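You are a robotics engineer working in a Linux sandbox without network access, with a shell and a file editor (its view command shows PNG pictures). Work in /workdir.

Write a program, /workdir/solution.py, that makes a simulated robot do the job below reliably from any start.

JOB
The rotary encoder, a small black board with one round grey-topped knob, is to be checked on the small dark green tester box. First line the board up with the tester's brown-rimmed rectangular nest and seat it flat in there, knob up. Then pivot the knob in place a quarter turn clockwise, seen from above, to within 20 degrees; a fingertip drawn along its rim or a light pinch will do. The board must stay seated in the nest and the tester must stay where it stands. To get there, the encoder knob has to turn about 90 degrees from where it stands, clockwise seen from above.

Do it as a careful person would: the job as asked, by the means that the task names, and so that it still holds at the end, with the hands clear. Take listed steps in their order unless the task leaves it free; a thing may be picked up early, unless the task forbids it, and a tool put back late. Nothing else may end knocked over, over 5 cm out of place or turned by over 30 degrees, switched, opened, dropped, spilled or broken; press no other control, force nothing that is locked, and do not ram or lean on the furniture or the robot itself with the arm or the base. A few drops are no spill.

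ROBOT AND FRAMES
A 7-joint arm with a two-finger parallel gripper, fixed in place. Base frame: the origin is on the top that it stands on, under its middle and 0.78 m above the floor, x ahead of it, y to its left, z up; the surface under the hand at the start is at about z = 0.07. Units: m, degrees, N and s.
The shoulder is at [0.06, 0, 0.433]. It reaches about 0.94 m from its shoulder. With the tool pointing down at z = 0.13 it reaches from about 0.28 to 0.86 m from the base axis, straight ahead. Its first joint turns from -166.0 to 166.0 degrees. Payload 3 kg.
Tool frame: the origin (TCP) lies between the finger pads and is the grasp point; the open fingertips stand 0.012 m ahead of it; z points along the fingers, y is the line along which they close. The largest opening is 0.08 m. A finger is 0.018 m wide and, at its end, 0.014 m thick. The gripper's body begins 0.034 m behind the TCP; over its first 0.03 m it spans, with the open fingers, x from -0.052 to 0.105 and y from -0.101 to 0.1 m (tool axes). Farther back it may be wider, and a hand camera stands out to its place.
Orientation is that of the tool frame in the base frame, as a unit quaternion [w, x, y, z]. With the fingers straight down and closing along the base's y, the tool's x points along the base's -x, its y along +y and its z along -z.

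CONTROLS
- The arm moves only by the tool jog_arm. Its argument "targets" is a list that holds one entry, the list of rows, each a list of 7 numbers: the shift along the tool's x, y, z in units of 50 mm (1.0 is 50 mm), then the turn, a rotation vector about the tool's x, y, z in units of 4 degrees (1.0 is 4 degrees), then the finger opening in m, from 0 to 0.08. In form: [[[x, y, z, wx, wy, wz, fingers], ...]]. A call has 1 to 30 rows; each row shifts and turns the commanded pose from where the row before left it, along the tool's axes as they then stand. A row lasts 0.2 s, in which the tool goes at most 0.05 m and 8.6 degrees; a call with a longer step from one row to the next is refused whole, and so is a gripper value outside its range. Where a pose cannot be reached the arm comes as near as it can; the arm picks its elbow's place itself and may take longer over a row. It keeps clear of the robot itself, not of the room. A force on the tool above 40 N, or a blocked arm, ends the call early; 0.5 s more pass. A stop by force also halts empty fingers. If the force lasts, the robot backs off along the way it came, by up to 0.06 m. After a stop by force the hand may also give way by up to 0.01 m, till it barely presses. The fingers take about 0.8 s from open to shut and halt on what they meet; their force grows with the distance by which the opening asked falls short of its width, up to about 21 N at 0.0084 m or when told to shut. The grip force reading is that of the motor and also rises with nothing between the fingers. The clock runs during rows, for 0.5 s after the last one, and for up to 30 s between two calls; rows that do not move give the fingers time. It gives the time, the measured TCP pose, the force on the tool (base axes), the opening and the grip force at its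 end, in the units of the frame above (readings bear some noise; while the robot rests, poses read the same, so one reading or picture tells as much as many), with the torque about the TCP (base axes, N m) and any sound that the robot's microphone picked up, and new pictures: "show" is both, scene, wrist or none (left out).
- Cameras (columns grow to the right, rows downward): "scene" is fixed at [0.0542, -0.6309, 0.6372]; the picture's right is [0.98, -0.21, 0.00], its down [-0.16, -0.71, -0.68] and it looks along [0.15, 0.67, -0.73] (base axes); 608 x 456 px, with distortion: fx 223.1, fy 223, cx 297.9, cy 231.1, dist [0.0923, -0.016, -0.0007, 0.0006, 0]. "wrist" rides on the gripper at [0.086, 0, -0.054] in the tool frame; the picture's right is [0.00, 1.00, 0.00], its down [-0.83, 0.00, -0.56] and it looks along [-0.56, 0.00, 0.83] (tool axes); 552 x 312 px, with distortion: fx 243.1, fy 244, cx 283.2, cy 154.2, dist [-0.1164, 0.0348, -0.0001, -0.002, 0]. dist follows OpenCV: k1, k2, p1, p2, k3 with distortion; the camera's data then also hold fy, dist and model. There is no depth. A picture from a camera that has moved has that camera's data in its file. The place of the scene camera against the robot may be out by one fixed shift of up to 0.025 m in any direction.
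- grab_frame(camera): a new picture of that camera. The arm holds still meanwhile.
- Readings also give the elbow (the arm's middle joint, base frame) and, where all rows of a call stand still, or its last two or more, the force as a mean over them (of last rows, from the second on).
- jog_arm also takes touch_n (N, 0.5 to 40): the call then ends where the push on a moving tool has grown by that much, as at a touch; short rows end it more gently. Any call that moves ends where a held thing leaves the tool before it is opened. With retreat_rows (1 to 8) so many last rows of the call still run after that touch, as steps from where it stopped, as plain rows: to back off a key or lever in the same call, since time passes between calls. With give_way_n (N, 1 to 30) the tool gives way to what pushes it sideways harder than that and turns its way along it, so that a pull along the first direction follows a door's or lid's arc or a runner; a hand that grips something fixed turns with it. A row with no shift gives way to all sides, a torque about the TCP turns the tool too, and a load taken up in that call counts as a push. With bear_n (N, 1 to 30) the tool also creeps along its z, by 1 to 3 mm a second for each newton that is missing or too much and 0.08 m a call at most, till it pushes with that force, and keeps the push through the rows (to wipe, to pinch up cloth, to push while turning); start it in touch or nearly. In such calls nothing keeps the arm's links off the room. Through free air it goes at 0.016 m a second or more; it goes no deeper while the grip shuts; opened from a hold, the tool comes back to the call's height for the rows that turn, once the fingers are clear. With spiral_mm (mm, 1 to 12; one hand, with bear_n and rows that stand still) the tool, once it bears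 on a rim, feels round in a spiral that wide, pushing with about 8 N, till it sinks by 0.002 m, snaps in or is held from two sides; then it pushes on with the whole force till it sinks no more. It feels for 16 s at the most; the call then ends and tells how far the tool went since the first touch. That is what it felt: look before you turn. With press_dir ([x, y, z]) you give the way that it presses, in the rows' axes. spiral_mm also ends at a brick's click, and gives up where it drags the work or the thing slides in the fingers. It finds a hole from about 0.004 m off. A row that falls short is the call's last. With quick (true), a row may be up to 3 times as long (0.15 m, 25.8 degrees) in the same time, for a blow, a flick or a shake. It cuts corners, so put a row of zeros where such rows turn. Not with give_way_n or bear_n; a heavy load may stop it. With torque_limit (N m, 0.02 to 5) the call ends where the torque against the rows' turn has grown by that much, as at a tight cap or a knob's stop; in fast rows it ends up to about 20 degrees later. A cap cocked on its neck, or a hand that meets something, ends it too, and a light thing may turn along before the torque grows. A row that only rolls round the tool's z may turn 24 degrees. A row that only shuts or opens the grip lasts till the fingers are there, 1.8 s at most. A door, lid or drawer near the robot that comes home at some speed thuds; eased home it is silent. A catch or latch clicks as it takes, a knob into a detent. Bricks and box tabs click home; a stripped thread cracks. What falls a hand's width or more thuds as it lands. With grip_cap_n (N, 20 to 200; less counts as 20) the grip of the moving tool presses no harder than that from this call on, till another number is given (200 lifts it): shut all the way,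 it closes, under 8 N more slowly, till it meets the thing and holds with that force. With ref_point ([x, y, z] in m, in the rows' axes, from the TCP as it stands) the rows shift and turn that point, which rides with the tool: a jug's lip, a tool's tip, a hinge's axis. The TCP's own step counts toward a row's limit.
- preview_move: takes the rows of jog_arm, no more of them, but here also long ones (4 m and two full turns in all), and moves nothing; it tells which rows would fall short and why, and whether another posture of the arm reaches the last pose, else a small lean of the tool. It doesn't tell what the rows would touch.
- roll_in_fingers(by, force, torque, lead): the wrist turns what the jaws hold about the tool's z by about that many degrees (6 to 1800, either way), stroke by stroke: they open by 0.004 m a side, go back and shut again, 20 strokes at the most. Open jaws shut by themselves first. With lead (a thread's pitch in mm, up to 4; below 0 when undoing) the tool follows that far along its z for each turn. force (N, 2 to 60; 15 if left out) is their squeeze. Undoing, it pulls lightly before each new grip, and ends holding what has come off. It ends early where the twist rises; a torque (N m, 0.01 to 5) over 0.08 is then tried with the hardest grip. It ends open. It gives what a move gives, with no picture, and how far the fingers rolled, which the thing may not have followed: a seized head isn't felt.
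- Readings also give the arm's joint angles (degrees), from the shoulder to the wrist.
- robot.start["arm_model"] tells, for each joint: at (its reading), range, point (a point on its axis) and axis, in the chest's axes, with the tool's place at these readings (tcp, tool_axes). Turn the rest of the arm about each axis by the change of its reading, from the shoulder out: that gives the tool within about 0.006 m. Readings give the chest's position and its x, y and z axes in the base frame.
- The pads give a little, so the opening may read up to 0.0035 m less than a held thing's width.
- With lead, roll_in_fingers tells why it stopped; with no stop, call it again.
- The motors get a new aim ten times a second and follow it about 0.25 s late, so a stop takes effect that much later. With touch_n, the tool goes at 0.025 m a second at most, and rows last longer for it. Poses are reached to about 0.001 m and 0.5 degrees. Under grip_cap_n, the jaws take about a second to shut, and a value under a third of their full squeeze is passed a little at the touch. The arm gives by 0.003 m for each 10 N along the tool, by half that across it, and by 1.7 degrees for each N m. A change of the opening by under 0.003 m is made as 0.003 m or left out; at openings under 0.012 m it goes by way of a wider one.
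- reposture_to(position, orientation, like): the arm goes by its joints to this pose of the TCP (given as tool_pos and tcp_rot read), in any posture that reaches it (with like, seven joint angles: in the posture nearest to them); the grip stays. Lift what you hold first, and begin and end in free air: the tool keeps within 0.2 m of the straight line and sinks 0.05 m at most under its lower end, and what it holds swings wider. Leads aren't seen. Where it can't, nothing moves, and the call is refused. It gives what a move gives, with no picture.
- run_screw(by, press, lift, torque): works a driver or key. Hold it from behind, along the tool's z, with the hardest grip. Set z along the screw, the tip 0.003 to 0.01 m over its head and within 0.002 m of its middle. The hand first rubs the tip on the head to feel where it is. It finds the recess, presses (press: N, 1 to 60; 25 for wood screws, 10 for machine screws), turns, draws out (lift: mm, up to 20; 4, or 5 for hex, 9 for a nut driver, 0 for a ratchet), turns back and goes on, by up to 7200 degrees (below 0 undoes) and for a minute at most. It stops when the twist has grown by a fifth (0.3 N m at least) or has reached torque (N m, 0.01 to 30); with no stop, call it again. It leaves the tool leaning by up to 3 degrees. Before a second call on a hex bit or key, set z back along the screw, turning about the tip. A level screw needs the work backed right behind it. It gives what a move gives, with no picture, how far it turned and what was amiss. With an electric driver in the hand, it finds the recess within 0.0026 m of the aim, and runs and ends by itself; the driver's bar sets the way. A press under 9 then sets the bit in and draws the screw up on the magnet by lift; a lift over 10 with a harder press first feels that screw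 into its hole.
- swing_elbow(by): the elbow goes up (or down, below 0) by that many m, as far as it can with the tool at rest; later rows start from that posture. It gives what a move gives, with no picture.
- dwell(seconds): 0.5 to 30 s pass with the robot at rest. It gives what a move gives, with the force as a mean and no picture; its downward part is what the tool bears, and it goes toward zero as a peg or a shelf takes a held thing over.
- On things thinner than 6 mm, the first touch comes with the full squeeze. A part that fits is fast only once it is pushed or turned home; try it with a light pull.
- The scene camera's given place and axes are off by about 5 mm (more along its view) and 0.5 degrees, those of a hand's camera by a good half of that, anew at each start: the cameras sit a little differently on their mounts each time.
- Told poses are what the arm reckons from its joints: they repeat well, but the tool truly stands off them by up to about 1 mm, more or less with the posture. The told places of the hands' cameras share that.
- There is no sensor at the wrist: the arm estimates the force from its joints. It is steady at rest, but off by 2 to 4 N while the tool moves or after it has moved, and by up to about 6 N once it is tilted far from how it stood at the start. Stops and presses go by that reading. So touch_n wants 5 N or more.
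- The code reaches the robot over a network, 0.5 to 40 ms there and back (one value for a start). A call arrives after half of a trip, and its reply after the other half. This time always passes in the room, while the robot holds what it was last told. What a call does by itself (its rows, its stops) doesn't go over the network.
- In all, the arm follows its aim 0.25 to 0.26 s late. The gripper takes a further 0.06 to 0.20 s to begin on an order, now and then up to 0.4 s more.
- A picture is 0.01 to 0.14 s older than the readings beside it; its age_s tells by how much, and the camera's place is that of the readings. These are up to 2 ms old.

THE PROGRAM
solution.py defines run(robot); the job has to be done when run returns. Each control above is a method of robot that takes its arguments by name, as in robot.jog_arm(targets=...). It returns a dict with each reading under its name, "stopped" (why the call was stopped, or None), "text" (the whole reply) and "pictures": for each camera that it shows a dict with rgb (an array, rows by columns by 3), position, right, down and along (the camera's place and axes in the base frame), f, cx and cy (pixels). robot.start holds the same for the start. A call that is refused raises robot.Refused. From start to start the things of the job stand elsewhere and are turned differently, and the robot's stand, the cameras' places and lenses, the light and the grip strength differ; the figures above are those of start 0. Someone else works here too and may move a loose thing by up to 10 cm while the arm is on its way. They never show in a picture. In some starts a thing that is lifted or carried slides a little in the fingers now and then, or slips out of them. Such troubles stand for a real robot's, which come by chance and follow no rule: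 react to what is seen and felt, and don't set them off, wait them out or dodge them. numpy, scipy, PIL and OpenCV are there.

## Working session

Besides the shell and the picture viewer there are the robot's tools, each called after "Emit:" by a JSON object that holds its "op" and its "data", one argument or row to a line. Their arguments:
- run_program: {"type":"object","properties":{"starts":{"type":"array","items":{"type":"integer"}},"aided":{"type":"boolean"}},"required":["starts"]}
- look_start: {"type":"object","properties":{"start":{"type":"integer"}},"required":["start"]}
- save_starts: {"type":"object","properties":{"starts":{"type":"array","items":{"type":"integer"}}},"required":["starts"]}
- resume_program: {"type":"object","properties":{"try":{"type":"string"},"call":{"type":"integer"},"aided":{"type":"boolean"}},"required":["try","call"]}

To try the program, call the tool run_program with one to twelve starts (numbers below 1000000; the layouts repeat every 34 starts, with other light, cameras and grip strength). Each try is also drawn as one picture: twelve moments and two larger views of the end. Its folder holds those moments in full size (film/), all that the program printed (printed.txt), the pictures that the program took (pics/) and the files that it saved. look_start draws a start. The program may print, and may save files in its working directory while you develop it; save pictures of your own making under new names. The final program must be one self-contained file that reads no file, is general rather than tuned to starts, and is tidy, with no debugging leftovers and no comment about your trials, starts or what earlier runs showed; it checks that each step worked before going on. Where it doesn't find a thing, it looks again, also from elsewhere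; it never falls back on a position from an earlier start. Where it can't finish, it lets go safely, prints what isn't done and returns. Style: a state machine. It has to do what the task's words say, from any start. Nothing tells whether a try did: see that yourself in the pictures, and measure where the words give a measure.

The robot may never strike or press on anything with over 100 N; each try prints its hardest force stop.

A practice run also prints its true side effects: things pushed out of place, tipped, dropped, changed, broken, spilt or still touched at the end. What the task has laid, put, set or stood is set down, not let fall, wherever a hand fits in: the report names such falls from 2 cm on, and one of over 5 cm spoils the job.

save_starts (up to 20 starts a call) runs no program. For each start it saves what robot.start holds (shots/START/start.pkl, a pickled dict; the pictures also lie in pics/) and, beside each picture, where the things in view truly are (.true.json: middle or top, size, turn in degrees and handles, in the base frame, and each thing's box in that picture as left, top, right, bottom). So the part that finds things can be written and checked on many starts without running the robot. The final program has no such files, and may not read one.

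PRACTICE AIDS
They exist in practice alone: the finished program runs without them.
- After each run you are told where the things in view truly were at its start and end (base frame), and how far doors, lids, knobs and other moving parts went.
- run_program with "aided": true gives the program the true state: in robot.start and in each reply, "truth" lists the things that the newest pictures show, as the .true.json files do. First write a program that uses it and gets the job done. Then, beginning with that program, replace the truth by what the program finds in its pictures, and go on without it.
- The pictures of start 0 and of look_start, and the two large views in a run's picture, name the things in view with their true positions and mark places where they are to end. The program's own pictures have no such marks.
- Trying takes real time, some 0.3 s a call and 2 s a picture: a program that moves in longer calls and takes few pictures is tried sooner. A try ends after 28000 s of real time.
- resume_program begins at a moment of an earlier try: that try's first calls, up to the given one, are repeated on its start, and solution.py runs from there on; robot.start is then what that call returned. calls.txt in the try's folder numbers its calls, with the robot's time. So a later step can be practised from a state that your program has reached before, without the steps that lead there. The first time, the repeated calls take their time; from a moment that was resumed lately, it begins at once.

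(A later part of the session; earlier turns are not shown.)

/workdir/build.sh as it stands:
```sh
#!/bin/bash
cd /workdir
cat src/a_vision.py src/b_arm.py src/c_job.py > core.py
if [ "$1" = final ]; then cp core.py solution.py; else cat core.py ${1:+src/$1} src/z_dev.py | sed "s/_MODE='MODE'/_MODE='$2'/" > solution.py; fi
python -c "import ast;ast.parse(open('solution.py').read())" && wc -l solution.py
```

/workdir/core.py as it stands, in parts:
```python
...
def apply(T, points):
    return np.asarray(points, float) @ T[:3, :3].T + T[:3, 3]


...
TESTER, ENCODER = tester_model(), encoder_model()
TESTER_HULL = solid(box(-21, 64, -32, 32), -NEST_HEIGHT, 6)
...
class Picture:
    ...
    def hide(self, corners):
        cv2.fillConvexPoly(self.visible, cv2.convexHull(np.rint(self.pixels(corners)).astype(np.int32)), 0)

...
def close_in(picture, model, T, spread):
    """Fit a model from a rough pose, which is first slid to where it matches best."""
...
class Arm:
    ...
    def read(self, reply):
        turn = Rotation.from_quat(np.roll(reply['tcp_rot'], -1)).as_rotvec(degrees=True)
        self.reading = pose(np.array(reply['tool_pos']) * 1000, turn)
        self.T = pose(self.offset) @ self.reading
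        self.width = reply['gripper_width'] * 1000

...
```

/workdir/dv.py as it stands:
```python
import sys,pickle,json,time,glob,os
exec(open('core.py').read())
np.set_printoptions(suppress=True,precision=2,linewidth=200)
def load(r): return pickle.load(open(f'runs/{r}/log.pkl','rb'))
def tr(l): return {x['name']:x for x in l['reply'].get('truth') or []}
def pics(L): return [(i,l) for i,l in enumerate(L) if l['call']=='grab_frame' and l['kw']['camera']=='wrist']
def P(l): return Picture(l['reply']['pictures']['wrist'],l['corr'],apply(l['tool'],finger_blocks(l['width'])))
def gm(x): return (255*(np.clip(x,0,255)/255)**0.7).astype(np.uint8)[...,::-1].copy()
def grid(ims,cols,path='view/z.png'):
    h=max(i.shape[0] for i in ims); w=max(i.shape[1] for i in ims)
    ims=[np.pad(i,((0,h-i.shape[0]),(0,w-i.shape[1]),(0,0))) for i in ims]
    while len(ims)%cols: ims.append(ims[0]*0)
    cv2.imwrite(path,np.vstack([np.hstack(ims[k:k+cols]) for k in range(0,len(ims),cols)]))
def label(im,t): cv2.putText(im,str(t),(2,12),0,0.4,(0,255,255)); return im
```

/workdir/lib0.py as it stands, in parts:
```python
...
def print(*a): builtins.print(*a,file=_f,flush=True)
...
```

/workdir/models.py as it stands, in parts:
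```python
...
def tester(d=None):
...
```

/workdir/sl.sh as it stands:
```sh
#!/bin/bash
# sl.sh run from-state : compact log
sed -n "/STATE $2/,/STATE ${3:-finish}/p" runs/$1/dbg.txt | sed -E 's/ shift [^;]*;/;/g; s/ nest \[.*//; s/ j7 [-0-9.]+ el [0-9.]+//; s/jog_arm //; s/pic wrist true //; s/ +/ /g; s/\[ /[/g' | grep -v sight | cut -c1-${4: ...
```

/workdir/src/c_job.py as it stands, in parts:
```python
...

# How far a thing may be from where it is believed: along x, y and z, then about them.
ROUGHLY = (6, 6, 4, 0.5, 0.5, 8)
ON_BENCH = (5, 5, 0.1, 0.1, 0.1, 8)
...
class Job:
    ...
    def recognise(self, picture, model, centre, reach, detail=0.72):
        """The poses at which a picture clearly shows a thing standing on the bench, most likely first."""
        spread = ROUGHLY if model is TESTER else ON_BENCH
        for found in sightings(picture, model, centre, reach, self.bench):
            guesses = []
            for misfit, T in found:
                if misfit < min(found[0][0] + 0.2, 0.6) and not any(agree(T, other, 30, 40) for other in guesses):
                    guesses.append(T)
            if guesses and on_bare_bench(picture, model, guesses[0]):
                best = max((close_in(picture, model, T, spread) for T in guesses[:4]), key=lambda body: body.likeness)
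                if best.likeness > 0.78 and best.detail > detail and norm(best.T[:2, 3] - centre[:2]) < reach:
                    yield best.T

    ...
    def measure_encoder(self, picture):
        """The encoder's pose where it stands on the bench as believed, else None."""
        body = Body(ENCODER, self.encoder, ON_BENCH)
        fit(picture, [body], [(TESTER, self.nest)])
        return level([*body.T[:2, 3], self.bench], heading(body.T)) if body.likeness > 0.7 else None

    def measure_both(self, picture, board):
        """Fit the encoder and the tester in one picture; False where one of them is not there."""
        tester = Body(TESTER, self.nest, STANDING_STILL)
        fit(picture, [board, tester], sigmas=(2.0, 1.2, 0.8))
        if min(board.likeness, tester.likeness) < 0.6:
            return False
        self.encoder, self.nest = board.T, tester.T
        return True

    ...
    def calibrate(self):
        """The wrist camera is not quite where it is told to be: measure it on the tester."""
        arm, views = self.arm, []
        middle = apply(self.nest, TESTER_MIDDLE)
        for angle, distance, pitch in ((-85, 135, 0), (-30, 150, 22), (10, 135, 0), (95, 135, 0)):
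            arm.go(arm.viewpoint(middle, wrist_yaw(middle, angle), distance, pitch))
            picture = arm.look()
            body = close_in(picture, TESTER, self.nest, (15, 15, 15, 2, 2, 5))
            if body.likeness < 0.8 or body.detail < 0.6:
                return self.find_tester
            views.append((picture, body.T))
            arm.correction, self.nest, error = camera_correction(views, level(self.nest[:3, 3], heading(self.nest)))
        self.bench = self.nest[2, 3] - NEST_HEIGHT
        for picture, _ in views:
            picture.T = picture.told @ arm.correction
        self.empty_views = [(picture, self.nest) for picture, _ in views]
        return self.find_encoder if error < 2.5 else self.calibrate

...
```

View /workdir/view/z.png

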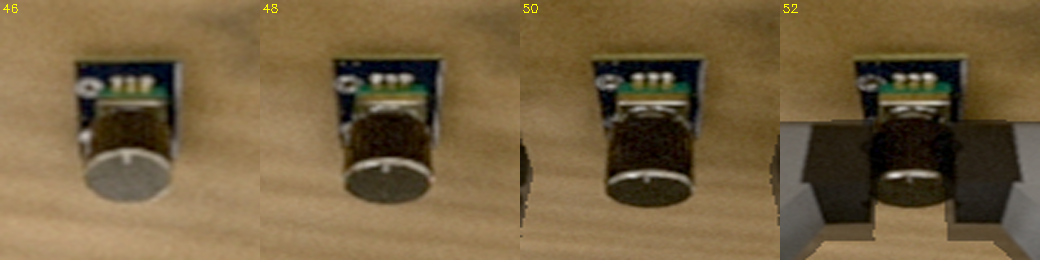

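```bash
cd /workdir && ./sl.sh 018_start57 grasp put_down 140 | head -14; python - <<'E'
p='src/c_job.py'; s=open(p).read()
s=s.replace("if body.likeness > 0.7 else None","if body.likeness > PRESENT else None")
s=s.replace("min(board.likeness, tester.likeness) < 0.6:","min(board.likeness, tester.likeness) < PRESENT:")
s=s.replace('''# How far a thing may be from where''','''# The likeness from which a thing counts as recognised, and as being where it was expected.
RECOGNISED, PRESENT = 0.78, 0.54

# How far a thing may be from where''')
s=s.replace("best.likeness > 0.78 and","best.likeness > RECOGNISED and")
s=s.replace("body.likeness < 0.8 or body.detail < 0.6","body.likeness < RECOGNISED or body.detail < 0.6")
open(p,'w').write(s)
E
./build.sh; cat > d34.py <<'E'
from dv import *
# margins of the close recognitions and of the calibration views
E=[];T_=[];C=[]
for r in sorted(glob.glob('runs/01[4-8]_*')):
    L=load(r[5:]); ps=pics(L)
    for (i,l),(k,m) in zip(ps,ps[1:]):
        if l['state']=='calibrate' and m['nest'] is not None:
            b=close_in(P(l),TESTER,m['nest'],(15,15,15,2,2,5)); C.append((round(b.likeness,2),round(b.detail,2),r[5:],i))
        elif l['state']=='find_tester' and m['state']=='calibrate':
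            b=close_in(P(l),TESTER,m['nest'],ROUGHLY); T_.append((round(b.likeness,2),round(b.detail,2),r[5:],i))
        elif l['state'] in('find_encoder','find_again') and m['state']=='grasp':
            p=P(l); p.hide(apply(l['nest'],TESTER_HULL)); b=close_in(p,ENCODER,m['encoder'],ON_BENCH); E.append((round(b.likeness,2),round(b.detail,2),r[5:],i))
for n,X in (('cal',C),('T',T_),('E',E)):
    print(n,len(X),sorted(X)[:3],sorted(X,key=lambda x:x[1])[:4],np.median([x[:2] for x in X],0))
E
OMP_NUM_THREADS=1 python d34.py
```

```text
STATE grasp
 #24 t 50.8 p [227.6 -633.8 148.3] F [1.2, -0.4, 1.0] w 0.045 0.0 
 #25 enc [0.246, -0.638, 0.077] -81.0 0 knob [0.243, -0.639, 0.093] 0.0 nest None None
 fit E like 0.93 at [234.23 -634.05 69.32] yaw -79.9 tilt 0.0;
STATE find_again
 #26 t 51.7 p [227.1 -633.6 159.2] F [0.6, -0.3, -1.0] w 0.045 0.1 
 #27 t 52.9 p [227.1 -633.7 159.2] F [0.6, -0.3, -1.1] w 0.08 0.1 
 #28 t 53.8 p [227.4 -633.6 186.8] F [2.0, 2.1, -0.7] w 0.08 0.0 
 #29 t 55.1 p [205.4 -634.9 187.6] F [0.7, 0.9, 0.9] w 0.08 0.0 
 #30 enc [0.302, -0.651, 0.077] -88.0 0 knob [0.299, -0.651, 0.093] 0.0
 fit E like 0.90 at [300.31 -648.69 69.33] yaw -89.4 tilt 0.0;
 fit E like 0.65 at [300.51 -648.89 69.33] yaw -27.1 tilt 0.0;
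 fit E like 0.68 at [300.42 -648.91 69.33] yaw 28.8 tilt 0.0;
 fit E like 0.90 at [300.27 -648.7 69.33] yaw -90.0 tilt 0.0;
1409 solution.py
cal 120 [(0.9, 0.89, '018_start60', 7), (0.91, 0.9, '014_start30', 7), (0.91, 0.9, '017_start15', 7)] [(0.9, 0.89, '018_start60', 7), (0.91, 0.9, '014_start30', 7), (0.91, 0.9, '017_start15', 7), (0.92, 0.9, '017_start16', 13)] [0.94 0.93]
T 30 [(0.9, 0.88, '018_start60', 5), (0.91, 0.89, '014_start5', 7), (0.91, 0.89, '018_start61', 5)] [(0.9, 0.88, '018_start60', 5), (0.91, 0.89, '014_start5', 7), (0.91, 0.89, '018_start61', 5), (0.92, 0.9, '014_start30', 5)] [0.93 0.91]
E 69 [(0.86, 0.86, '017_start15', 53), (0.87, 0.84, '018_start62', 19), (0.87, 0.86, '018_start62', 26)] [(0.87, 0.84, '018_start62', 19), (0.86, 0.86, '017_start15', 53), (0.89, 0.86, '017_start15', 67), (0.88, 0.86, '017_start8', 20)] [0.91 0.91]
```

Emit:
{"op": "run_program", "data": {
  "starts": [57,63,64,65,66,67,68,69,70,71,77,80],
  "aided": true
}}

```text
start 57: the program ran to its end; ended at 85 s after 55 calls; force stops 0; side effects: none; picture: runs/019_start57/film.png
truly, at the start (base frame, m): rotary encoder middle [0.23, -0.634, 0.077], turned -80.0 degrees; encoder nest top [0.322, -0.694, 0.09], turned -45.0 degrees; encoder knob middle [0.227, -0.635, 0.093], turned to 0.0 degrees (shut 0.0, open 360.0); tare button middle [0.219, -0.436, 0.089], slid to -0.0 (shut 0.0, open 0.002); parts scale middle [0.228, -0.387, 0.08], turned -45.0 degrees
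truly, at the end (base frame, m): rotary encoder middle [0.322, -0.693, 0.097], turned -45.0 degrees; encoder nest top [0.322, -0.694, 0.09], turned -45.0 degrees; encoder knob middle [0.32, -0.695, 0.113], turned to 89.7 degrees (shut 0.0, open 360.0); encoder tester switch middle [0.35, -0.736, 0.094], turned to 12.0 degrees (shut -12.0, open 12.0); encoder tester middle [0.338, -0.709, 0.083], turned -45.0 degrees; probe lead middle [0.543, -0.625, 0.077]; probe lead middle [0.612, -0.597, 0.08]; hot plate switch middle [0.456, -0.397, 0.097], turned to -12.0 degrees (shut -12.0, open 12.0); meter dial middle [0.63, -0.502, 0.11], turned to -60.0 degrees (shut -60.0, open 60.0); multimeter middle [0.634, -0.498, 0.093], turned -45.0 degrees; test probe middle [0.707, -0.686, 0.077], turned -45.0 degrees; reflow hot plate middle [0.54, -0.372, 0.104], turned -45.0 degrees; test probe middle [0.743, -0.65, 0.077], turned -45.0 degrees
truly, parts that move: encoder knob turns from 0 (shut) to 360 (open) degrees: 0 at the start, 0 to 89.7 on the way, 89.7 at the end; tare button slides from 0 (shut) to 2 (open) mm: -0 at the start, -0 to -0 on the way, -0 at the end; encoder tester switch turns from -12 (shut) to 12 (open) degrees: 12 at the start, 12 to 12 on the way, 12 at the end; hot plate switch turns from -12 (shut) to 12 (open) degrees: -12 at the start, -12 to -12 on the way, -12 at the end; meter dial turns from -60 (shut) to 60 (open) degrees: -60 at the start, -60 to -60 on the way, -60 at the end
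The board is seated and the knob is turned by 90 degrees clockwise.
grasp carry line_up lower inspect turn inspect finish

start 63: the program ran to its end; ended at 70 s after 48 calls; force stops 0; side effects: none; picture: runs/019_start63/film.png
truly, at the start (base frame, m): rotary encoder middle [0.166, -0.459, 0.077], turned -114.0 degrees; encoder nest top [0.329, -0.513, 0.09], turned -45.0 degrees; encoder knob middle [0.164, -0.457, 0.093], turned to 0.0 degrees (shut 0.0, open 360.0); encoder tester middle [0.345, -0.528, 0.083], turned -45.0 degrees; encoder tester switch middle [0.357, -0.555, 0.094], turned to 12.0 degrees (shut -12.0, open 12.0); hot plate switch middle [0.456, -0.326, 0.097], turned to -12.0 degrees (shut -12.0, open 12.0); tare button middle [0.226, -0.255, 0.089], slid to -0.0 (shut 0.0, open 0.002); parts scale middle [0.235, -0.206, 0.08], turned -45.0 degrees; reflow hot plate middle [0.54, -0.302, 0.104], turned -45.0 degrees; probe lead middle [0.543, -0.554, 0.077]; capacitor middle [0.523, -0.042, 0.437], turned -45.0 degrees; meter dial middle [0.629, -0.431, 0.11], turned to -60.0 degrees (shut -60.0, open 60.0)
truly, at the end (base frame, m): rotary encoder middle [0.329, -0.511, 0.097], turned -43.0 degrees; encoder nest top [0.329, -0.512, 0.09], turned -45.0 degrees; encoder knob middle [0.327, -0.514, 0.113], turned to 88.9 degrees (shut 0.0, open 360.0); encoder tester switch middle [0.357, -0.555, 0.094], turned to 12.0 degrees (shut -12.0, open 12.0); encoder tester middle [0.345, -0.528, 0.083], turned -45.0 degrees; probe lead middle [0.543, -0.554, 0.077]; hot plate switch middle [0.456, -0.326, 0.097], turned to -12.0 degrees (shut -12.0, open 12.0); probe lead middle [0.612, -0.527, 0.08]; tare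 button middle [0.226, -0.255, 0.089], slid to -0.0 (shut 0.0, open 0.002); meter dial middle [0.629, -0.431, 0.11], turned to -60.0 degrees (shut -60.0, open 60.0); reflow hot plate middle [0.54, -0.302, 0.104], turned -45.0 degrees; multimeter middle [0.634, -0.427, 0.093], turned -45.0 degrees; parts scale middle [0.235, -0.206, 0.08], turned -45.0 degrees; test probe middle [0.707, -0.615, 0.077], turned -45.0 degrees; test probe middle [0.743, -0.58, 0.077], turned -45.0 degrees
truly, parts that move: encoder knob turns from 0 (shut) to 360 (open) degrees: 0 at the start, -0.3 to 88.9 on the way, 88.9 at the end; encoder tester switch turns from -12 (shut) to 12 (open) degrees: 12 at the start, 12 to 12 on the way, 12 at the end; hot plate switch turns from -12 (shut) to 12 (open) degrees: -12 at the start, -12 to -12 on the way, -12 at the end; tare button slides from 0 (shut) to 2 (open) mm: -0 at the start, -0 to -0 on the way, -0 at the end; meter dial turns from -60 (shut) to 60 (open) degrees: -60 at the start, -60 to -60 on the way, -60 at the end; grey fan switch turns from -12 (shut) to 12 (open) degrees: -12 at the start, -12 to -12 on the way, -12 at the end
The board is seated and the knob is turned by 93 degrees clockwise.
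grasp carry line_up lower inspect turn inspect finish

start 64: the program ran to its end; ended at 90 s after 59 calls; force stops 0; side effects: none; picture: runs/019_start64/film.png
truly, at the start (base frame, m): rotary encoder middle [0.084, -0.465, 0.077], turned 78.0 degrees; encoder nest top [0.357, -0.541, 0.09], turned -45.0 degrees; encoder knob middle [0.087, -0.466, 0.093], turned to 0.0 degrees (shut 0.0, open 360.0); tare button middle [0.254, -0.283, 0.089], slid to -0.0 (shut 0.0, open 0.002); parts scale middle [0.263, -0.235, 0.08], turned -45.0 degrees; encoder tester middle [0.373, -0.556, 0.083], turned -45.0 degrees; encoder tester switch middle [0.385, -0.584, 0.094], turned to 12.0 degrees (shut -12.0, open 12.0); hot plate switch middle [0.491, -0.362, 0.097], turned to -12.0 degrees (shut -12.0, open 12.0)
truly, at the end (base frame, m): rotary encoder middle [0.358, -0.54, 0.097], turned -45.0 degrees; encoder nest top [0.357, -0.541, 0.09], turned -45.0 degrees; encoder knob middle [0.355, -0.542, 0.113], turned to 89.3 degrees (shut 0.0, open 360.0); encoder tester switch middle [0.385, -0.584, 0.094], turned to 12.0 degrees (shut -12.0, open 12.0); encoder tester middle [0.373, -0.556, 0.083], turned -45.0 degrees; hot plate switch middle [0.491, -0.362, 0.097], turned to -12.0 degrees (shut -12.0, open 12.0); probe lead middle [0.579, -0.589, 0.077]; probe lead middle [0.647, -0.562, 0.08]; reflow hot plate middle [0.575, -0.337, 0.104], turned -45.0 degrees; meter dial middle [0.665, -0.466, 0.11], turned to -60.0 degrees (shut -60.0, open 60.0); multimeter middle [0.669, -0.462, 0.093], turned -45.0 degrees; test probe middle [0.743, -0.65, 0.077], turned -45.0 degrees; test probe middle [0.778, -0.615, 0.077], turned -45.0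 degrees
truly, parts that move: encoder knob turns from 0 (shut) to 360 (open) degrees: 0 at the start, 0 to 89.3 on the way, 89.3 at the end; tare button slides from 0 (shut) to 2 (open) mm: -0 at the start, -0 to -0 on the way, -0 at the end; encoder tester switch turns from -12 (shut) to 12 (open) degrees: 12 at the start, 12 to 12 on the way, 12 at the end; hot plate switch turns from -12 (shut) to 12 (open) degrees: -12 at the start, -12 to -12 on the way, -12 at the end; meter dial turns from -60 (shut) to 60 (open) degrees: -60 at the start, -60 to -60 on the way, -60 at the end; grey fan switch turns from -12 (shut) to 12 (open) degrees: -12 at the start, -12 to -12 on the way, -12 at the end
The board is seated and the knob is turned by 88 degrees clockwise.
grasp find_again grasp carry line_up lower inspect turn inspect finish

start 65: the program ran to its end; ended at 76 s after 52 calls; force stops 0; side effects: none; picture: runs/019_start65/film.png
truly, at the start (base frame, m): rotary encoder middle [0.208, -0.536, 0.077], turned 1.0 degrees; encoder nest top [0.418, -0.602, 0.09], turned -45.0 degrees; encoder knob middle [0.208, -0.539, 0.093], turned to 0.0 degrees (shut 0.0, open 360.0)
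truly, at the end (base frame, m): rotary encoder middle [0.419, -0.601, 0.097], turned -45.0 degrees; encoder nest top [0.418, -0.602, 0.09], turned -45.0 degrees; encoder knob middle [0.416, -0.603, 0.113], turned to 90.6 degrees (shut 0.0, open 360.0); encoder tester switch middle [0.446, -0.644, 0.094], turned to 12.0 degrees (shut -12.0, open 12.0); encoder tester middle [0.434, -0.617, 0.083], turned -45.0 degrees; probe lead middle [0.543, -0.554, 0.077]; probe lead middle [0.612, -0.527, 0.08]; meter dial middle [0.629, -0.431, 0.11], turned to -60.0 degrees (shut -60.0, open 60.0); test probe middle [0.707, -0.615, 0.077], turned -45.0 degrees; multimeter middle [0.634, -0.427, 0.093], turned -45.0 degrees; hot plate switch middle [0.456, -0.326, 0.097], turned to -12.0 degrees (shut -12.0, open 12.0); tare button middle [0.315, -0.344, 0.089], slid to -0.0 (shut 0.0, open 0.002); test probe middle [0.743, -0.58, 0.077], turned -45.0 degrees; reflow hot plate middle [0.54, -0.302, 0.104], turned -45.0 degrees; parts scale middle [0.324, -0.295, 0.08], turned -45.0 degrees; power resistor middle [0.758, -0.529, 0.077], turned -45.0 degrees
truly, parts that move: encoder knob turns from 0 (shut) to 360 (open) degrees: 0 at the start, 0 to 90.6 on the way, 90.6 at the end; encoder tester switch turns from -12 (shut) to 12 (open) degrees: 12 at the start, 12 to 12 on the way, 12 at the end; tare button slides from 0 (shut) to 2 (open) mm: -0 at the start, -0 to -0 on the way, -0 at the end; hot plate switch turns from -12 (shut) to 12 (open) degrees: -12 at the start, -12 to -12 on the way, -12 at the end; meter dial turns from -60 (shut) to 60 (open) degrees: -60 at the start, -60 to -60 on the way, -60 at the end
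The board is seated and the knob is turned by 90 degrees clockwise.
grasp carry line_up lower inspect turn inspect finish

start 66: the program ran to its end; ended at 110 s after 65 calls; force stops 0; side effects: none; picture: runs/019_start66/film.png
truly, at the start (base frame, m): rotary encoder middle [0.284, -0.665, 0.077], turned 93.0 degrees; encoder nest top [0.35, -0.595, 0.09], turned -45.0 degrees; encoder knob middle [0.287, -0.665, 0.093], turned to 0.0 degrees (shut 0.0, open 360.0); tare button middle [0.246, -0.338, 0.089], slid to -0.0 (shut 0.0, open 0.002); parts scale middle [0.255, -0.289, 0.08], turned -45.0 degrees; hot plate switch middle [0.456, -0.326, 0.097], turned to -12.0 degrees (shut -12.0, open 12.0); reflow hot plate middle [0.54, -0.302, 0.104], turned -45.0 degrees; encoder tester middle [0.365, -0.611, 0.083], turned -45.0 degrees; controller board middle [0.527, -0.017, 0.297], turned -52.0 degrees; pasted circuit board middle [0.407, -0.074, 0.072], turned -45.0 degrees; pasted circuit board middle [0.467, -0.113, 0.072], turned -45.0 degrees; encoder tester switch middle [0.377, -0.638, 0.094], turned to 12.0 degrees (shut -12.0, open 12.0); controller board middle [0.49, 0.013, 0.297], turned -49.0 degrees; grey fan rotor middle [0.571, -0.114, 0.17], turned to -0.0 degrees (shut 0.0, open 360.0); displays drawer middle [0.614, -0.079, 0.304], slid to 0.0 (shut 0.0, open 0.115); controllers drawer middle [0.524, 0.011, 0.304], slid to 0.0 (shut 0.0, open 0.115)
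truly, at the end (base frame, m): rotary encoder middle [0.35, -0.594, 0.097], turned -45.0 degrees; encoder nest top [0.35, -0.595, 0.09], turned -45.0 degrees; encoder knob middle [0.348, -0.596, 0.113], turned to 85.5 degrees (shut 0.0, open 360.0); encoder tester switch middle [0.377, -0.638, 0.094], turned to 12.0 degrees (shut -12.0, open 12.0); encoder tester middle [0.365, -0.611, 0.083], turned -45.0 degrees; probe lead middle [0.543, -0.554, 0.077]; probe lead middle [0.612, -0.527, 0.08]; hot plate switch middle [0.456, -0.326, 0.097], turned to -12.0 degrees (shut -12.0, open 12.0); meter dial middle [0.629, -0.431, 0.11], turned to -60.0 degrees (shut -60.0, open 60.0); multimeter middle [0.634, -0.427, 0.093], turned -45.0 degrees; parts scale middle [0.255, -0.289, 0.08], turned -45.0 degrees; test probe middle [0.707, -0.615, 0.077], turned -45.0 degrees; reflow hot plate middle [0.54, -0.302, 0.104], turned -45.0 degrees; test probe middle [0.743, -0.58, 0.077], turned -45.0 degrees; power resistor middle [0.758, -0.529, 0.077], turned -45.0 degrees
truly, parts that move: encoder knob turns from 0 (shut) to 360 (open) degrees: 0 at the start, 0 to 85.5 on the way, 85.5 at the end; tare button slides from 0 (shut) to 2 (open) mm: -0 at the start, -0 to -0 on the way, -0 at the end; hot plate switch turns from -12 (shut) to 12 (open) degrees: -12 at the start, -12 to -12 on the way, -12 at the end; encoder tester switch turns from -12 (shut) to 12 (open) degrees: 12 at the start, 12 to 12 on the way, 12 at the end; grey fan rotor turns from 0 (shut) to 360 (open) degrees: -0 at the start, -0 to -0 on the way, -0 at the end; displays drawer slides from 0 (shut) to 115 (open) mm: 0 at the start, 0 to 0 on the way, 0 at the end; controllers drawer slides from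 0 (shut) to 115 (open) mm: 0 at the start, 0 to 0 on the way, 0 at the end; grey fan switch turns from -12 (shut) to 12 (open) degrees: -12 at the start, -12 to -12 on the way, -12 at the end
The board is seated and the knob is turned by 86 degrees clockwise.
grasp carry line_up lower inspect turn inspect finish

start 67: the program ran to its end; ended at 73 s after 50 calls; force stops 0; side effects: none; picture: runs/019_start67/film.png
truly, at the start (base frame, m): rotary encoder middle [0.07, -0.408, 0.077], turned -15.0 degrees; encoder nest top [0.339, -0.452, 0.09], turned -45.0 degrees; encoder knob middle [0.069, -0.411, 0.093], turned to 0.0 degrees (shut 0.0, open 360.0); tare button middle [0.236, -0.194, 0.089], slid to -0.0 (shut 0.0, open 0.002); encoder tester middle [0.354, -0.467, 0.083], turned -45.0 degrees; parts scale middle [0.245, -0.146, 0.08], turned -45.0 degrees; encoder tester switch middle [0.367, -0.494, 0.094], turned to 12.0 degrees (shut -12.0, open 12.0); hot plate switch middle [0.456, -0.256, 0.097], turned to -12.0 degrees (shut -12.0, open 12.0)
truly, at the end (base frame, m): rotary encoder middle [0.339, -0.45, 0.097], turned -45.0 degrees; encoder nest top [0.339, -0.452, 0.09], turned -45.0 degrees; encoder knob middle [0.337, -0.452, 0.113], turned to 87.5 degrees (shut 0.0, open 360.0); encoder tester switch middle [0.367, -0.494, 0.094], turned to 12.0 degrees (shut -12.0, open 12.0); encoder tester middle [0.354, -0.467, 0.083], turned -45.0 degrees; probe lead middle [0.543, -0.483, 0.077]; hot plate switch middle [0.456, -0.256, 0.097], turned to -12.0 degrees (shut -12.0, open 12.0); probe lead middle [0.612, -0.456, 0.08]; meter dial middle [0.629, -0.36, 0.11], turned to -60.0 degrees (shut -60.0, open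 60.0); reflow hot plate middle [0.54, -0.231, 0.104], turned -45.0 degrees; multimeter middle [0.634, -0.356, 0.093], turned -45.0 degrees; test probe middle [0.707, -0.544, 0.077], turned -45.0 degrees; test probe middle [0.743, -0.509, 0.077], turned -45.0 degrees; power resistor middle [0.758, -0.458, 0.077], turned -45.0 degrees
truly, parts that move: encoder knob turns from 0 (shut) to 360 (open) degrees: 0 at the start, 0 to 87.5 on the way, 87.5 at the end; tare button slides from 0 (shut) to 2 (open) mm: -0 at the start, -0 to -0 on the way, -0 at the end; encoder tester switch turns from -12 (shut) to 12 (open) degrees: 12 at the start, 12 to 12 on the way, 12 at the end; hot plate switch turns from -12 (shut) to 12 (open) degrees: -12 at the start, -12 to -12 on the way, -12 at the end; meter dial turns from -60 (shut) to 60 (open) degrees: -60 at the start, -60 to -60 on the way, -60 at the end; grey fan switch turns from -12 (shut) to 12 (open) degrees: -12 at the start, -12 to -12 on the way, -12 at the end
The board is seated and the knob is turned by 90 degrees clockwise.
grasp carry line_up lower inspect turn inspect finish

start 68: the program ran to its end; ended at 80 s after 51 calls; force stops 0; side effects: none; picture: runs/019_start68/film.png
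truly, at the start (base frame, m): rotary encoder middle [0.166, -0.462, 0.077], turned -14.0 degrees; encoder nest top [0.349, -0.462, 0.09], turned -45.0 degrees; encoder knob middle [0.165, -0.465, 0.093], turned to 0.0 degrees (shut 0.0, open 360.0); positioning module middle [0.576, -0.011, 0.36], turned -44.0 degrees; hot plate switch middle [0.456, -0.256, 0.097], turned to -12.0 degrees (shut -12.0, open 12.0); relay module middle [0.669, -0.096, 0.365], turned -48.0 degrees; display module middle [0.616, -0.045, 0.293], turned -42.0 degrees; positioning drawer middle [0.614, -0.008, 0.37], slid to 0.0 (shut 0.0, open 0.115); spares drawer middle [0.704, -0.098, 0.435], slid to 0.0 (shut 0.0, open 0.115); display module middle [0.578, -0.007, 0.293], turned -46.0 degrees; relays drawer middle [0.704, -0.098, 0.37], slid to 0.0 (shut 0.0, open 0.115); reflow hot plate middle [0.54, -0.231, 0.104], turned -45.0 degrees; motion sensor board middle [0.702, -0.135, 0.297], turned -37.0 degrees; displays drawer middle [0.614, -0.008, 0.304], slid to 0.0 (shut 0.0, open 0.115); sensors drawer middle [0.704, -0.098, 0.304], slid to 0.0 (shut 0.0, open 0.115); capacitors drawer middle [0.524, 0.082, 0.435], slid to 0.0 (shut 0.0, open 0.115)
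truly, at the end (base frame, m): rotary encoder middle [0.349, -0.46, 0.097], turned -45.0 degrees; encoder nest top [0.349, -0.462, 0.09], turned -45.0 degrees; encoder knob middle [0.347, -0.462, 0.113], turned to 88.2 degrees (shut 0.0, open 360.0); encoder tester switch middle [0.376, -0.505, 0.094], turned to 12.0 degrees (shut -12.0, open 12.0); encoder tester middle [0.364, -0.477, 0.083], turned -45.0 degrees; probe lead middle [0.543, -0.484, 0.077]; hot plate switch middle [0.456, -0.256, 0.097], turned to -12.0 degrees (shut -12.0, open 12.0); probe lead middle [0.611, -0.456, 0.08]; meter dial middle [0.629, -0.361, 0.11], turned to -60.0 degrees (shut -60.0, open 60.0); reflow hot plate middle [0.54, -0.231, 0.104], turned -45.0 degrees; multimeter middle [0.634, -0.356, 0.093], turned -45.0 degrees; parts scale middle [0.255, -0.156, 0.08], turned -45.0 degrees; test probe middle [0.707, -0.544, 0.077], turned -45.0 degrees; test probe middle [0.742, -0.509, 0.077], turned -45.0 degrees; power resistor middle [0.758, -0.458, 0.077], turned -45.0 degrees
truly, parts that move: encoder knob turns from 0 (shut) to 360 (open) degrees: 0 at the start, -0.2 to 88.2 on the way, 88.2 at the end; hot plate switch turns from -12 (shut) to 12 (open) degrees: -12 at the start, -12 to -12 on the way, -12 at the end; positioning drawer slides from 0 (shut) to 115 (open) mm: 0 at the start, 0 to 0 on the way, 0 at the end; spares drawer slides from 0 (shut) to 115 (open) mm: 0 at the start, 0 to 0 on the way, 0 at the end; relays drawer slides from 0 (shut) to 115 (open) mm: 0 at the start, 0 to 0 on the way, 0 at the end; displays drawer slides from 0 (shut) to 115 (open) mm: 0 at the start, 0 to 0 on the way, 0 at the end; sensors drawer slides from 0 (shut) to 115 (open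) mm: 0 at the start, 0 to 0 on the way, 0 at the end; capacitors drawer slides from 0 (shut) to 115 (open) mm: 0 at the start, 0 to 0 on the way, 0 at the end
The board is seated and the knob is turned by 92 degrees clockwise.
grasp carry line_up lower inspect turn inspect finish

start 69: the program ran to its end; ended at 72 s after 52 calls; force stops 0; side effects: none; picture: runs/019_start69/film.png
truly, at the start (base frame, m): rotary encoder middle [0.232, -0.49, 0.077], turned -11.0 degrees; encoder nest top [0.345, -0.529, 0.09], turned -45.0 degrees; encoder knob middle [0.231, -0.493, 0.093], turned to 0.0 degrees (shut 0.0, open 360.0); tare button middle [0.242, -0.271, 0.089], slid to -0.0 (shut 0.0, open 0.002); parts scale middle [0.251, -0.223, 0.08], turned -45.0 degrees; hot plate switch middle [0.456, -0.326, 0.097], turned to -12.0 degrees (shut -12.0, open 12.0); encoder tester middle [0.361, -0.544, 0.083], turned -45.0 degrees; encoder tester switch middle [0.373, -0.572, 0.094], turned to 12.0 degrees (shut -12.0, open 12.0); reflow hot plate middle [0.54, -0.302, 0.104], turned -45.0 degrees; positioning module middle [0.576, -0.081, 0.36], turned -44.0 degrees; positioning module middle [0.611, -0.117, 0.36], turned -44.0 degrees; pasted circuit board middle [0.407, -0.074, 0.072], turned -45.0 degrees; pasted circuit board middle [0.467, -0.113, 0.072], turned -45.0 degrees; small prototyping board middle [0.583, -0.073, 0.423], turned -41.0 degrees; display module middle [0.616, -0.115, 0.293], turned -42.0 degrees; probe lead middle [0.543, -0.554, 0.077]
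truly, at the end (base frame, m): rotary encoder middle [0.345, -0.529, 0.097], turned -43.0 degrees; encoder nest top [0.345, -0.529, 0.09], turned -45.0 degrees; encoder knob middle [0.343, -0.531, 0.113], turned to 89.6 degrees (shut 0.0, open 360.0); encoder tester switch middle [0.373, -0.572, 0.094], turned to 12.0 degrees (shut -12.0, open 12.0); encoder tester middle [0.361, -0.544, 0.083], turned -45.0 degrees; probe lead middle [0.543, -0.554, 0.077]; probe lead middle [0.612, -0.527, 0.08]; meter dial middle [0.629, -0.431, 0.11], turned to -60.0 degrees (shut -60.0, open 60.0); tare button middle [0.242, -0.271, 0.089], slid to -0.0 (shut 0.0, open 0.002); reflow hot plate middle [0.54, -0.302, 0.104], turned -45.0 degrees; multimeter middle [0.634, -0.427, 0.093], turned -45.0 degrees; parts scale middle [0.251, -0.223, 0.08], turned -45.0 degrees; test probe middle [0.707, -0.615, 0.077], turned -45.0 degrees; test probe middle [0.743, -0.58, 0.077], turned -45.0 degrees; power resistor middle [0.758, -0.529, 0.077], turned -45.0 degrees
truly, parts that move: encoder knob turns from 0 (shut) to 360 (open) degrees: 0 at the start, -0.7 to 89.6 on the way, 89.6 at the end; tare button slides from 0 (shut) to 2 (open) mm: -0 at the start, -0 to -0 on the way, -0 at the end; hot plate switch turns from -12 (shut) to 12 (open) degrees: -12 at the start, -12 to -12 on the way, -12 at the end; encoder tester switch turns from -12 (shut) to 12 (open) degrees: 12 at the start, 12 to 12 on the way, 12 at the end; meter dial turns from -60 (shut) to 60 (open) degrees: -60 at the start, -60 to -60 on the way, -60 at the end; grey fan switch turns from -12 (shut) to 12 (open) degrees: -12 at the start, -12 to -12 on the way, -12 at the end
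The board is seated and the knob is turned by 89 degrees clockwise.
grasp carry line_up lower inspect turn inspect finish

start 70: the program ran to its end; ended at 87 s after 55 calls; force stops 0; side effects: none; picture: runs/019_start70/film.png
truly, at the start (base frame, m): rotary encoder middle [0.28, -0.677, 0.077], turned -152.0 degrees; encoder nest top [0.345, -0.599, 0.09], turned -45.0 degrees; encoder knob middle [0.279, -0.674, 0.093], turned to 0.0 degrees (shut 0.0, open 360.0); tare button middle [0.242, -0.342, 0.089], slid to -0.0 (shut 0.0, open 0.002); parts scale middle [0.251, -0.293, 0.08], turned -45.0 degrees; encoder tester middle [0.361, -0.615, 0.083], turned -45.0 degrees; hot plate switch middle [0.456, -0.326, 0.097], turned to -12.0 degrees (shut -12.0, open 12.0); encoder tester switch middle [0.373, -0.642, 0.094], turned to 12.0 degrees (shut -12.0, open 12.0)
truly, at the end (base frame, m): rotary encoder middle [0.345, -0.599, 0.097], turned -43.0 degrees; encoder nest top [0.345, -0.599, 0.09], turned -45.0 degrees; encoder knob middle [0.343, -0.601, 0.113], turned to 89.1 degrees (shut 0.0, open 360.0); encoder tester switch middle [0.373, -0.642, 0.094], turned to 12.0 degrees (shut -12.0, open 12.0); encoder tester middle [0.361, -0.615, 0.083], turned -45.0 degrees; probe lead middle [0.543, -0.554, 0.077]; probe lead middle [0.612, -0.527, 0.08]; hot plate switch middle [0.456, -0.326, 0.097], turned to -12.0 degrees (shut -12.0, open 12.0); meter dial middle [0.629, -0.431, 0.11], turned to -60.0 degrees (shut -60.0, open 60.0); parts scale middle [0.251, -0.293, 0.08], turned -45.0 degrees; multimeter middle [0.634, -0.427, 0.093], turned -45.0 degrees; test probe middle [0.707, -0.615, 0.077], turned -45.0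 degrees; reflow hot plate middle [0.54, -0.302, 0.104], turned -45.0 degrees; test probe middle [0.743, -0.58, 0.077], turned -45.0 degrees
truly, parts that move: encoder knob turns from 0 (shut) to 360 (open) degrees: 0 at the start, -0.1 to 89.1 on the way, 89.1 at the end; tare button slides from 0 (shut) to 2 (open) mm: -0 at the start, -0 to -0 on the way, -0 at the end; hot plate switch turns from -12 (shut) to 12 (open) degrees: -12 at the start, -12 to -12 on the way, -12 at the end; encoder tester switch turns from -12 (shut) to 12 (open) degrees: 12 at the start, 12 to 12 on the way, 12 at the end; meter dial turns from -60 (shut) to 60 (open) degrees: -60 at the start, -60 to -60 on the way, -60 at the end; grey fan switch turns from -12 (shut) to 12 (open) degrees: -12 at the start, -12 to -12 on the way, -12 at the end; grey fan rotor turns from 0 (shut) to 360 (open) degrees: -0 at the start, -0 to -0 on the way, -0 at the end; displays drawer slides from 0 (shut) to 115 (open) mm: 0 at the start, 0 to 0 on the way, 0 at the end
The board is seated and the knob is turned by 90 degrees clockwise.
grasp carry line_up lower inspect turn inspect finish

start 71: the program ran to its end; ended at 79 s after 50 calls; force stops 0; side effects: none; picture: runs/019_start71/film.png
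truly, at the start (base frame, m): rotary encoder middle [0.407, -0.174, 0.077], turned -137.0 degrees; encoder nest top [0.635, 0.02, 0.09], turned 0.0 degrees; encoder knob middle [0.405, -0.172, 0.093], turned to 0.0 degrees (shut 0.0, open 360.0); tare button middle [0.38, 0.129, 0.089], slid to -0.0 (shut 0.0, open 0.002); encoder tester middle [0.657, 0.02, 0.083], turned 0.0 degrees; encoder tester switch middle [0.685, 0.009, 0.094], turned to 12.0 degrees (shut -12.0, open 12.0); parts scale middle [0.352, 0.17, 0.08], turned 0.0 degrees
truly, at the end (base frame, m): rotary encoder middle [0.634, 0.021, 0.097], turned 1.0 degrees; encoder nest top [0.635, 0.02, 0.09], turned 0.0 degrees; encoder knob middle [0.634, 0.018, 0.113], turned to 94.1 degrees (shut 0.0, open 360.0); encoder tester switch middle [0.685, 0.009, 0.094], turned to 12.0 degrees (shut -12.0, open 12.0); encoder tester middle [0.657, 0.02, 0.083], turned 0.0 degrees; hot plate switch middle [0.603, 0.241, 0.097], turned to -12.0 degrees (shut -12.0, open 12.0); probe lead middle [0.826, 0.142, 0.077]; probe lead middle [0.855, 0.21, 0.08]; tare button middle [0.38, 0.129, 0.089], slid to -0.0 (shut 0.0, open 0.002); reflow hot plate middle [0.645, 0.318, 0.104], turned 0.0 degrees; meter dial middle [0.8, 0.29, 0.11], turned to -60.0 degrees (shut -60.0, open 60.0); multimeter middle [0.8, 0.296, 0.093], turned 0.0 degrees; parts scale middle [0.352, 0.17, 0.08], turned 0.0 degrees; test probe middle [0.985, 0.215, 0.077], turned 0.0 degrees; test probe middle [0.985, 0.265, 0.077], turned 0.0 degrees
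truly, parts that move: encoder knob turns from 0 (shut) to 360 (open) degrees: 0 at the start, 0 to 94.1 on the way, 94.1 at the end; tare button slides from 0 (shut) to 2 (open) mm: -0 at the start, -0 to -0 on the way, -0 at the end; encoder tester switch turns from -12 (shut) to 12 (open) degrees: 12 at the start, 12 to 12 on the way, 12 at the end; hot plate switch turns from -12 (shut) to 12 (open) degrees: -12 at the start, -12 to -12 on the way, -12 at the end; meter dial turns from -60 (shut) to 60 (open) degrees: -60 at the start, -60 to -60 on the way, -60 at the end; grey fan switch turns from -12 (shut) to 12 (open) degrees: -12 at the start, -12 to -12 on the way, -12 at the end
The board is seated and the knob is turned by 95 degrees clockwise.
grasp carry line_up lower inspect turn inspect finish

start 77: the program ran to its end; ended at 78 s after 48 calls; force stops 0; side effects: none; picture: runs/019_start77/film.png
truly, at the start (base frame, m): rotary encoder middle [0.223, -0.611, 0.077], turned 27.0 degrees; encoder nest top [0.354, -0.538, 0.09], turned -45.0 degrees; encoder knob middle [0.224, -0.614, 0.093], turned to 0.0 degrees (shut 0.0, open 360.0); tare button middle [0.251, -0.281, 0.089], slid to -0.0 (shut 0.0, open 0.002); parts scale middle [0.26, -0.232, 0.08], turned -45.0 degrees; encoder tester middle [0.37, -0.554, 0.083], turned -45.0 degrees; encoder tester switch middle [0.382, -0.581, 0.094], turned to 12.0 degrees (shut -12.0, open 12.0); hot plate switch middle [0.456, -0.326, 0.097], turned to -12.0 degrees (shut -12.0, open 12.0)
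truly, at the end (base frame, m): rotary encoder middle [0.355, -0.538, 0.097], turned -45.0 degrees; encoder nest top [0.354, -0.538, 0.09], turned -45.0 degrees; encoder knob middle [0.352, -0.54, 0.113], turned to 89.1 degrees (shut 0.0, open 360.0); encoder tester switch middle [0.382, -0.581, 0.094], turned to 12.0 degrees (shut -12.0, open 12.0); encoder tester middle [0.37, -0.554, 0.083], turned -45.0 degrees; probe lead middle [0.543, -0.554, 0.077]; hot plate switch middle [0.456, -0.326, 0.097], turned to -12.0 degrees (shut -12.0, open 12.0); probe lead middle [0.612, -0.527, 0.08]; meter dial middle [0.629, -0.431, 0.11], turned to -60.0 degrees (shut -60.0, open 60.0); reflow hot plate middle [0.54, -0.302, 0.104], turned -45.0 degrees; multimeter middle [0.634, -0.427, 0.093], turned -45.0 degrees; test probe middle [0.707, -0.615, 0.077], turned -45.0 degrees; test probe middle [0.743, -0.58, 0.077], turned -45.0 degrees; power resistor middle [0.758, -0.529, 0.077], turned -45.0 degrees
truly, parts that move: encoder knob turns from 0 (shut) to 360 (open) degrees: 0 at the start, 0 to 89.1 on the way, 89.1 at the end; tare button slides from 0 (shut) to 2 (open) mm: -0 at the start, -0 to -0 on the way, -0 at the end; encoder tester switch turns from -12 (shut) to 12 (open) degrees: 12 at the start, 12 to 12 on the way, 12 at the end; hot plate switch turns from -12 (shut) to 12 (open) degrees: -12 at the start, -12 to -12 on the way, -12 at the end; meter dial turns from -60 (shut) to 60 (open) degrees: -60 at the start, -60 to -60 on the way, -60 at the end; grey fan switch turns from -12 (shut) to 12 (open) degrees: -12 at the start, -12 to -12 on the way, -12 at the end
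The board is seated and the knob is turned by 88 degrees clockwise.
grasp carry line_up lower inspect turn inspect finish

start 80: the program ran to its end; ended at 84 s after 58 calls; force stops 0; side effects: none; picture: runs/019_start80/film.png
truly, at the start (base frame, m): rotary encoder middle [0.025, -0.456, 0.077], turned -119.0 degrees; encoder nest top [0.32, -0.503, 0.09], turned -45.0 degrees; encoder knob middle [0.022, -0.455, 0.093], turned to 0.0 degrees (shut 0.0, open 360.0); encoder tester switch middle [0.348, -0.546, 0.094], turned to 12.0 degrees (shut -12.0, open 12.0); encoder tester middle [0.335, -0.519, 0.083], turned -45.0 degrees; tare button middle [0.216, -0.246, 0.089], slid to -0.0 (shut 0.0, open 0.002); hot plate switch middle [0.456, -0.326, 0.097], turned to -12.0 degrees (shut -12.0, open 12.0)
truly, at the end (base frame, m): rotary encoder middle [0.319, -0.502, 0.097], turned -45.0 degrees; encoder nest top [0.32, -0.503, 0.09], turned -45.0 degrees; encoder knob middle [0.317, -0.504, 0.113], turned to 87.6 degrees (shut 0.0, open 360.0); encoder tester switch middle [0.347, -0.546, 0.094], turned to 12.0 degrees (shut -12.0, open 12.0); encoder tester middle [0.335, -0.519, 0.083], turned -45.0 degrees; hot plate switch middle [0.456, -0.326, 0.097], turned to -12.0 degrees (shut -12.0, open 12.0); probe lead middle [0.543, -0.554, 0.077]; probe lead middle [0.612, -0.527, 0.08]; reflow hot plate middle [0.54, -0.302, 0.104], turned -45.0 degrees; meter dial middle [0.629, -0.431, 0.11], turned to -60.0 degrees (shut -60.0, open 60.0); multimeter middle [0.634, -0.427, 0.093], turned -45.0 degrees; parts scale middle [0.226, -0.197, 0.08], turned -45.0 degrees; test probe middle [0.707, -0.615, 0.077], turned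 -45.0 degrees; test probe middle [0.743, -0.58, 0.077], turned -45.0 degrees
truly, parts that move: encoder knob turns from 0 (shut) to 360 (open) degrees: 0 at the start, 0 to 87.6 on the way, 87.6 at the end; encoder tester switch turns from -12 (shut) to 12 (open) degrees: 12 at the start, 12 to 12 on the way, 12 at the end; tare button slides from 0 (shut) to 2 (open) mm: -0 at the start, -0 to -0 on the way, -0 at the end; hot plate switch turns from -12 (shut) to 12 (open) degrees: -12 at the start, -12 to -12 on the way, -12 at the end; meter dial turns from -60 (shut) to 60 (open) degrees: -60 at the start, -60 to -60 on the way, -60 at the end; grey fan switch turns from -12 (shut) to 12 (open) degrees: -12 at the start, -12 to -12 on the way, -12 at the end
The board is seated and the knob is turned by 87 degrees clockwise.
grasp find_again grasp carry line_up lower inspect turn inspect finish
```

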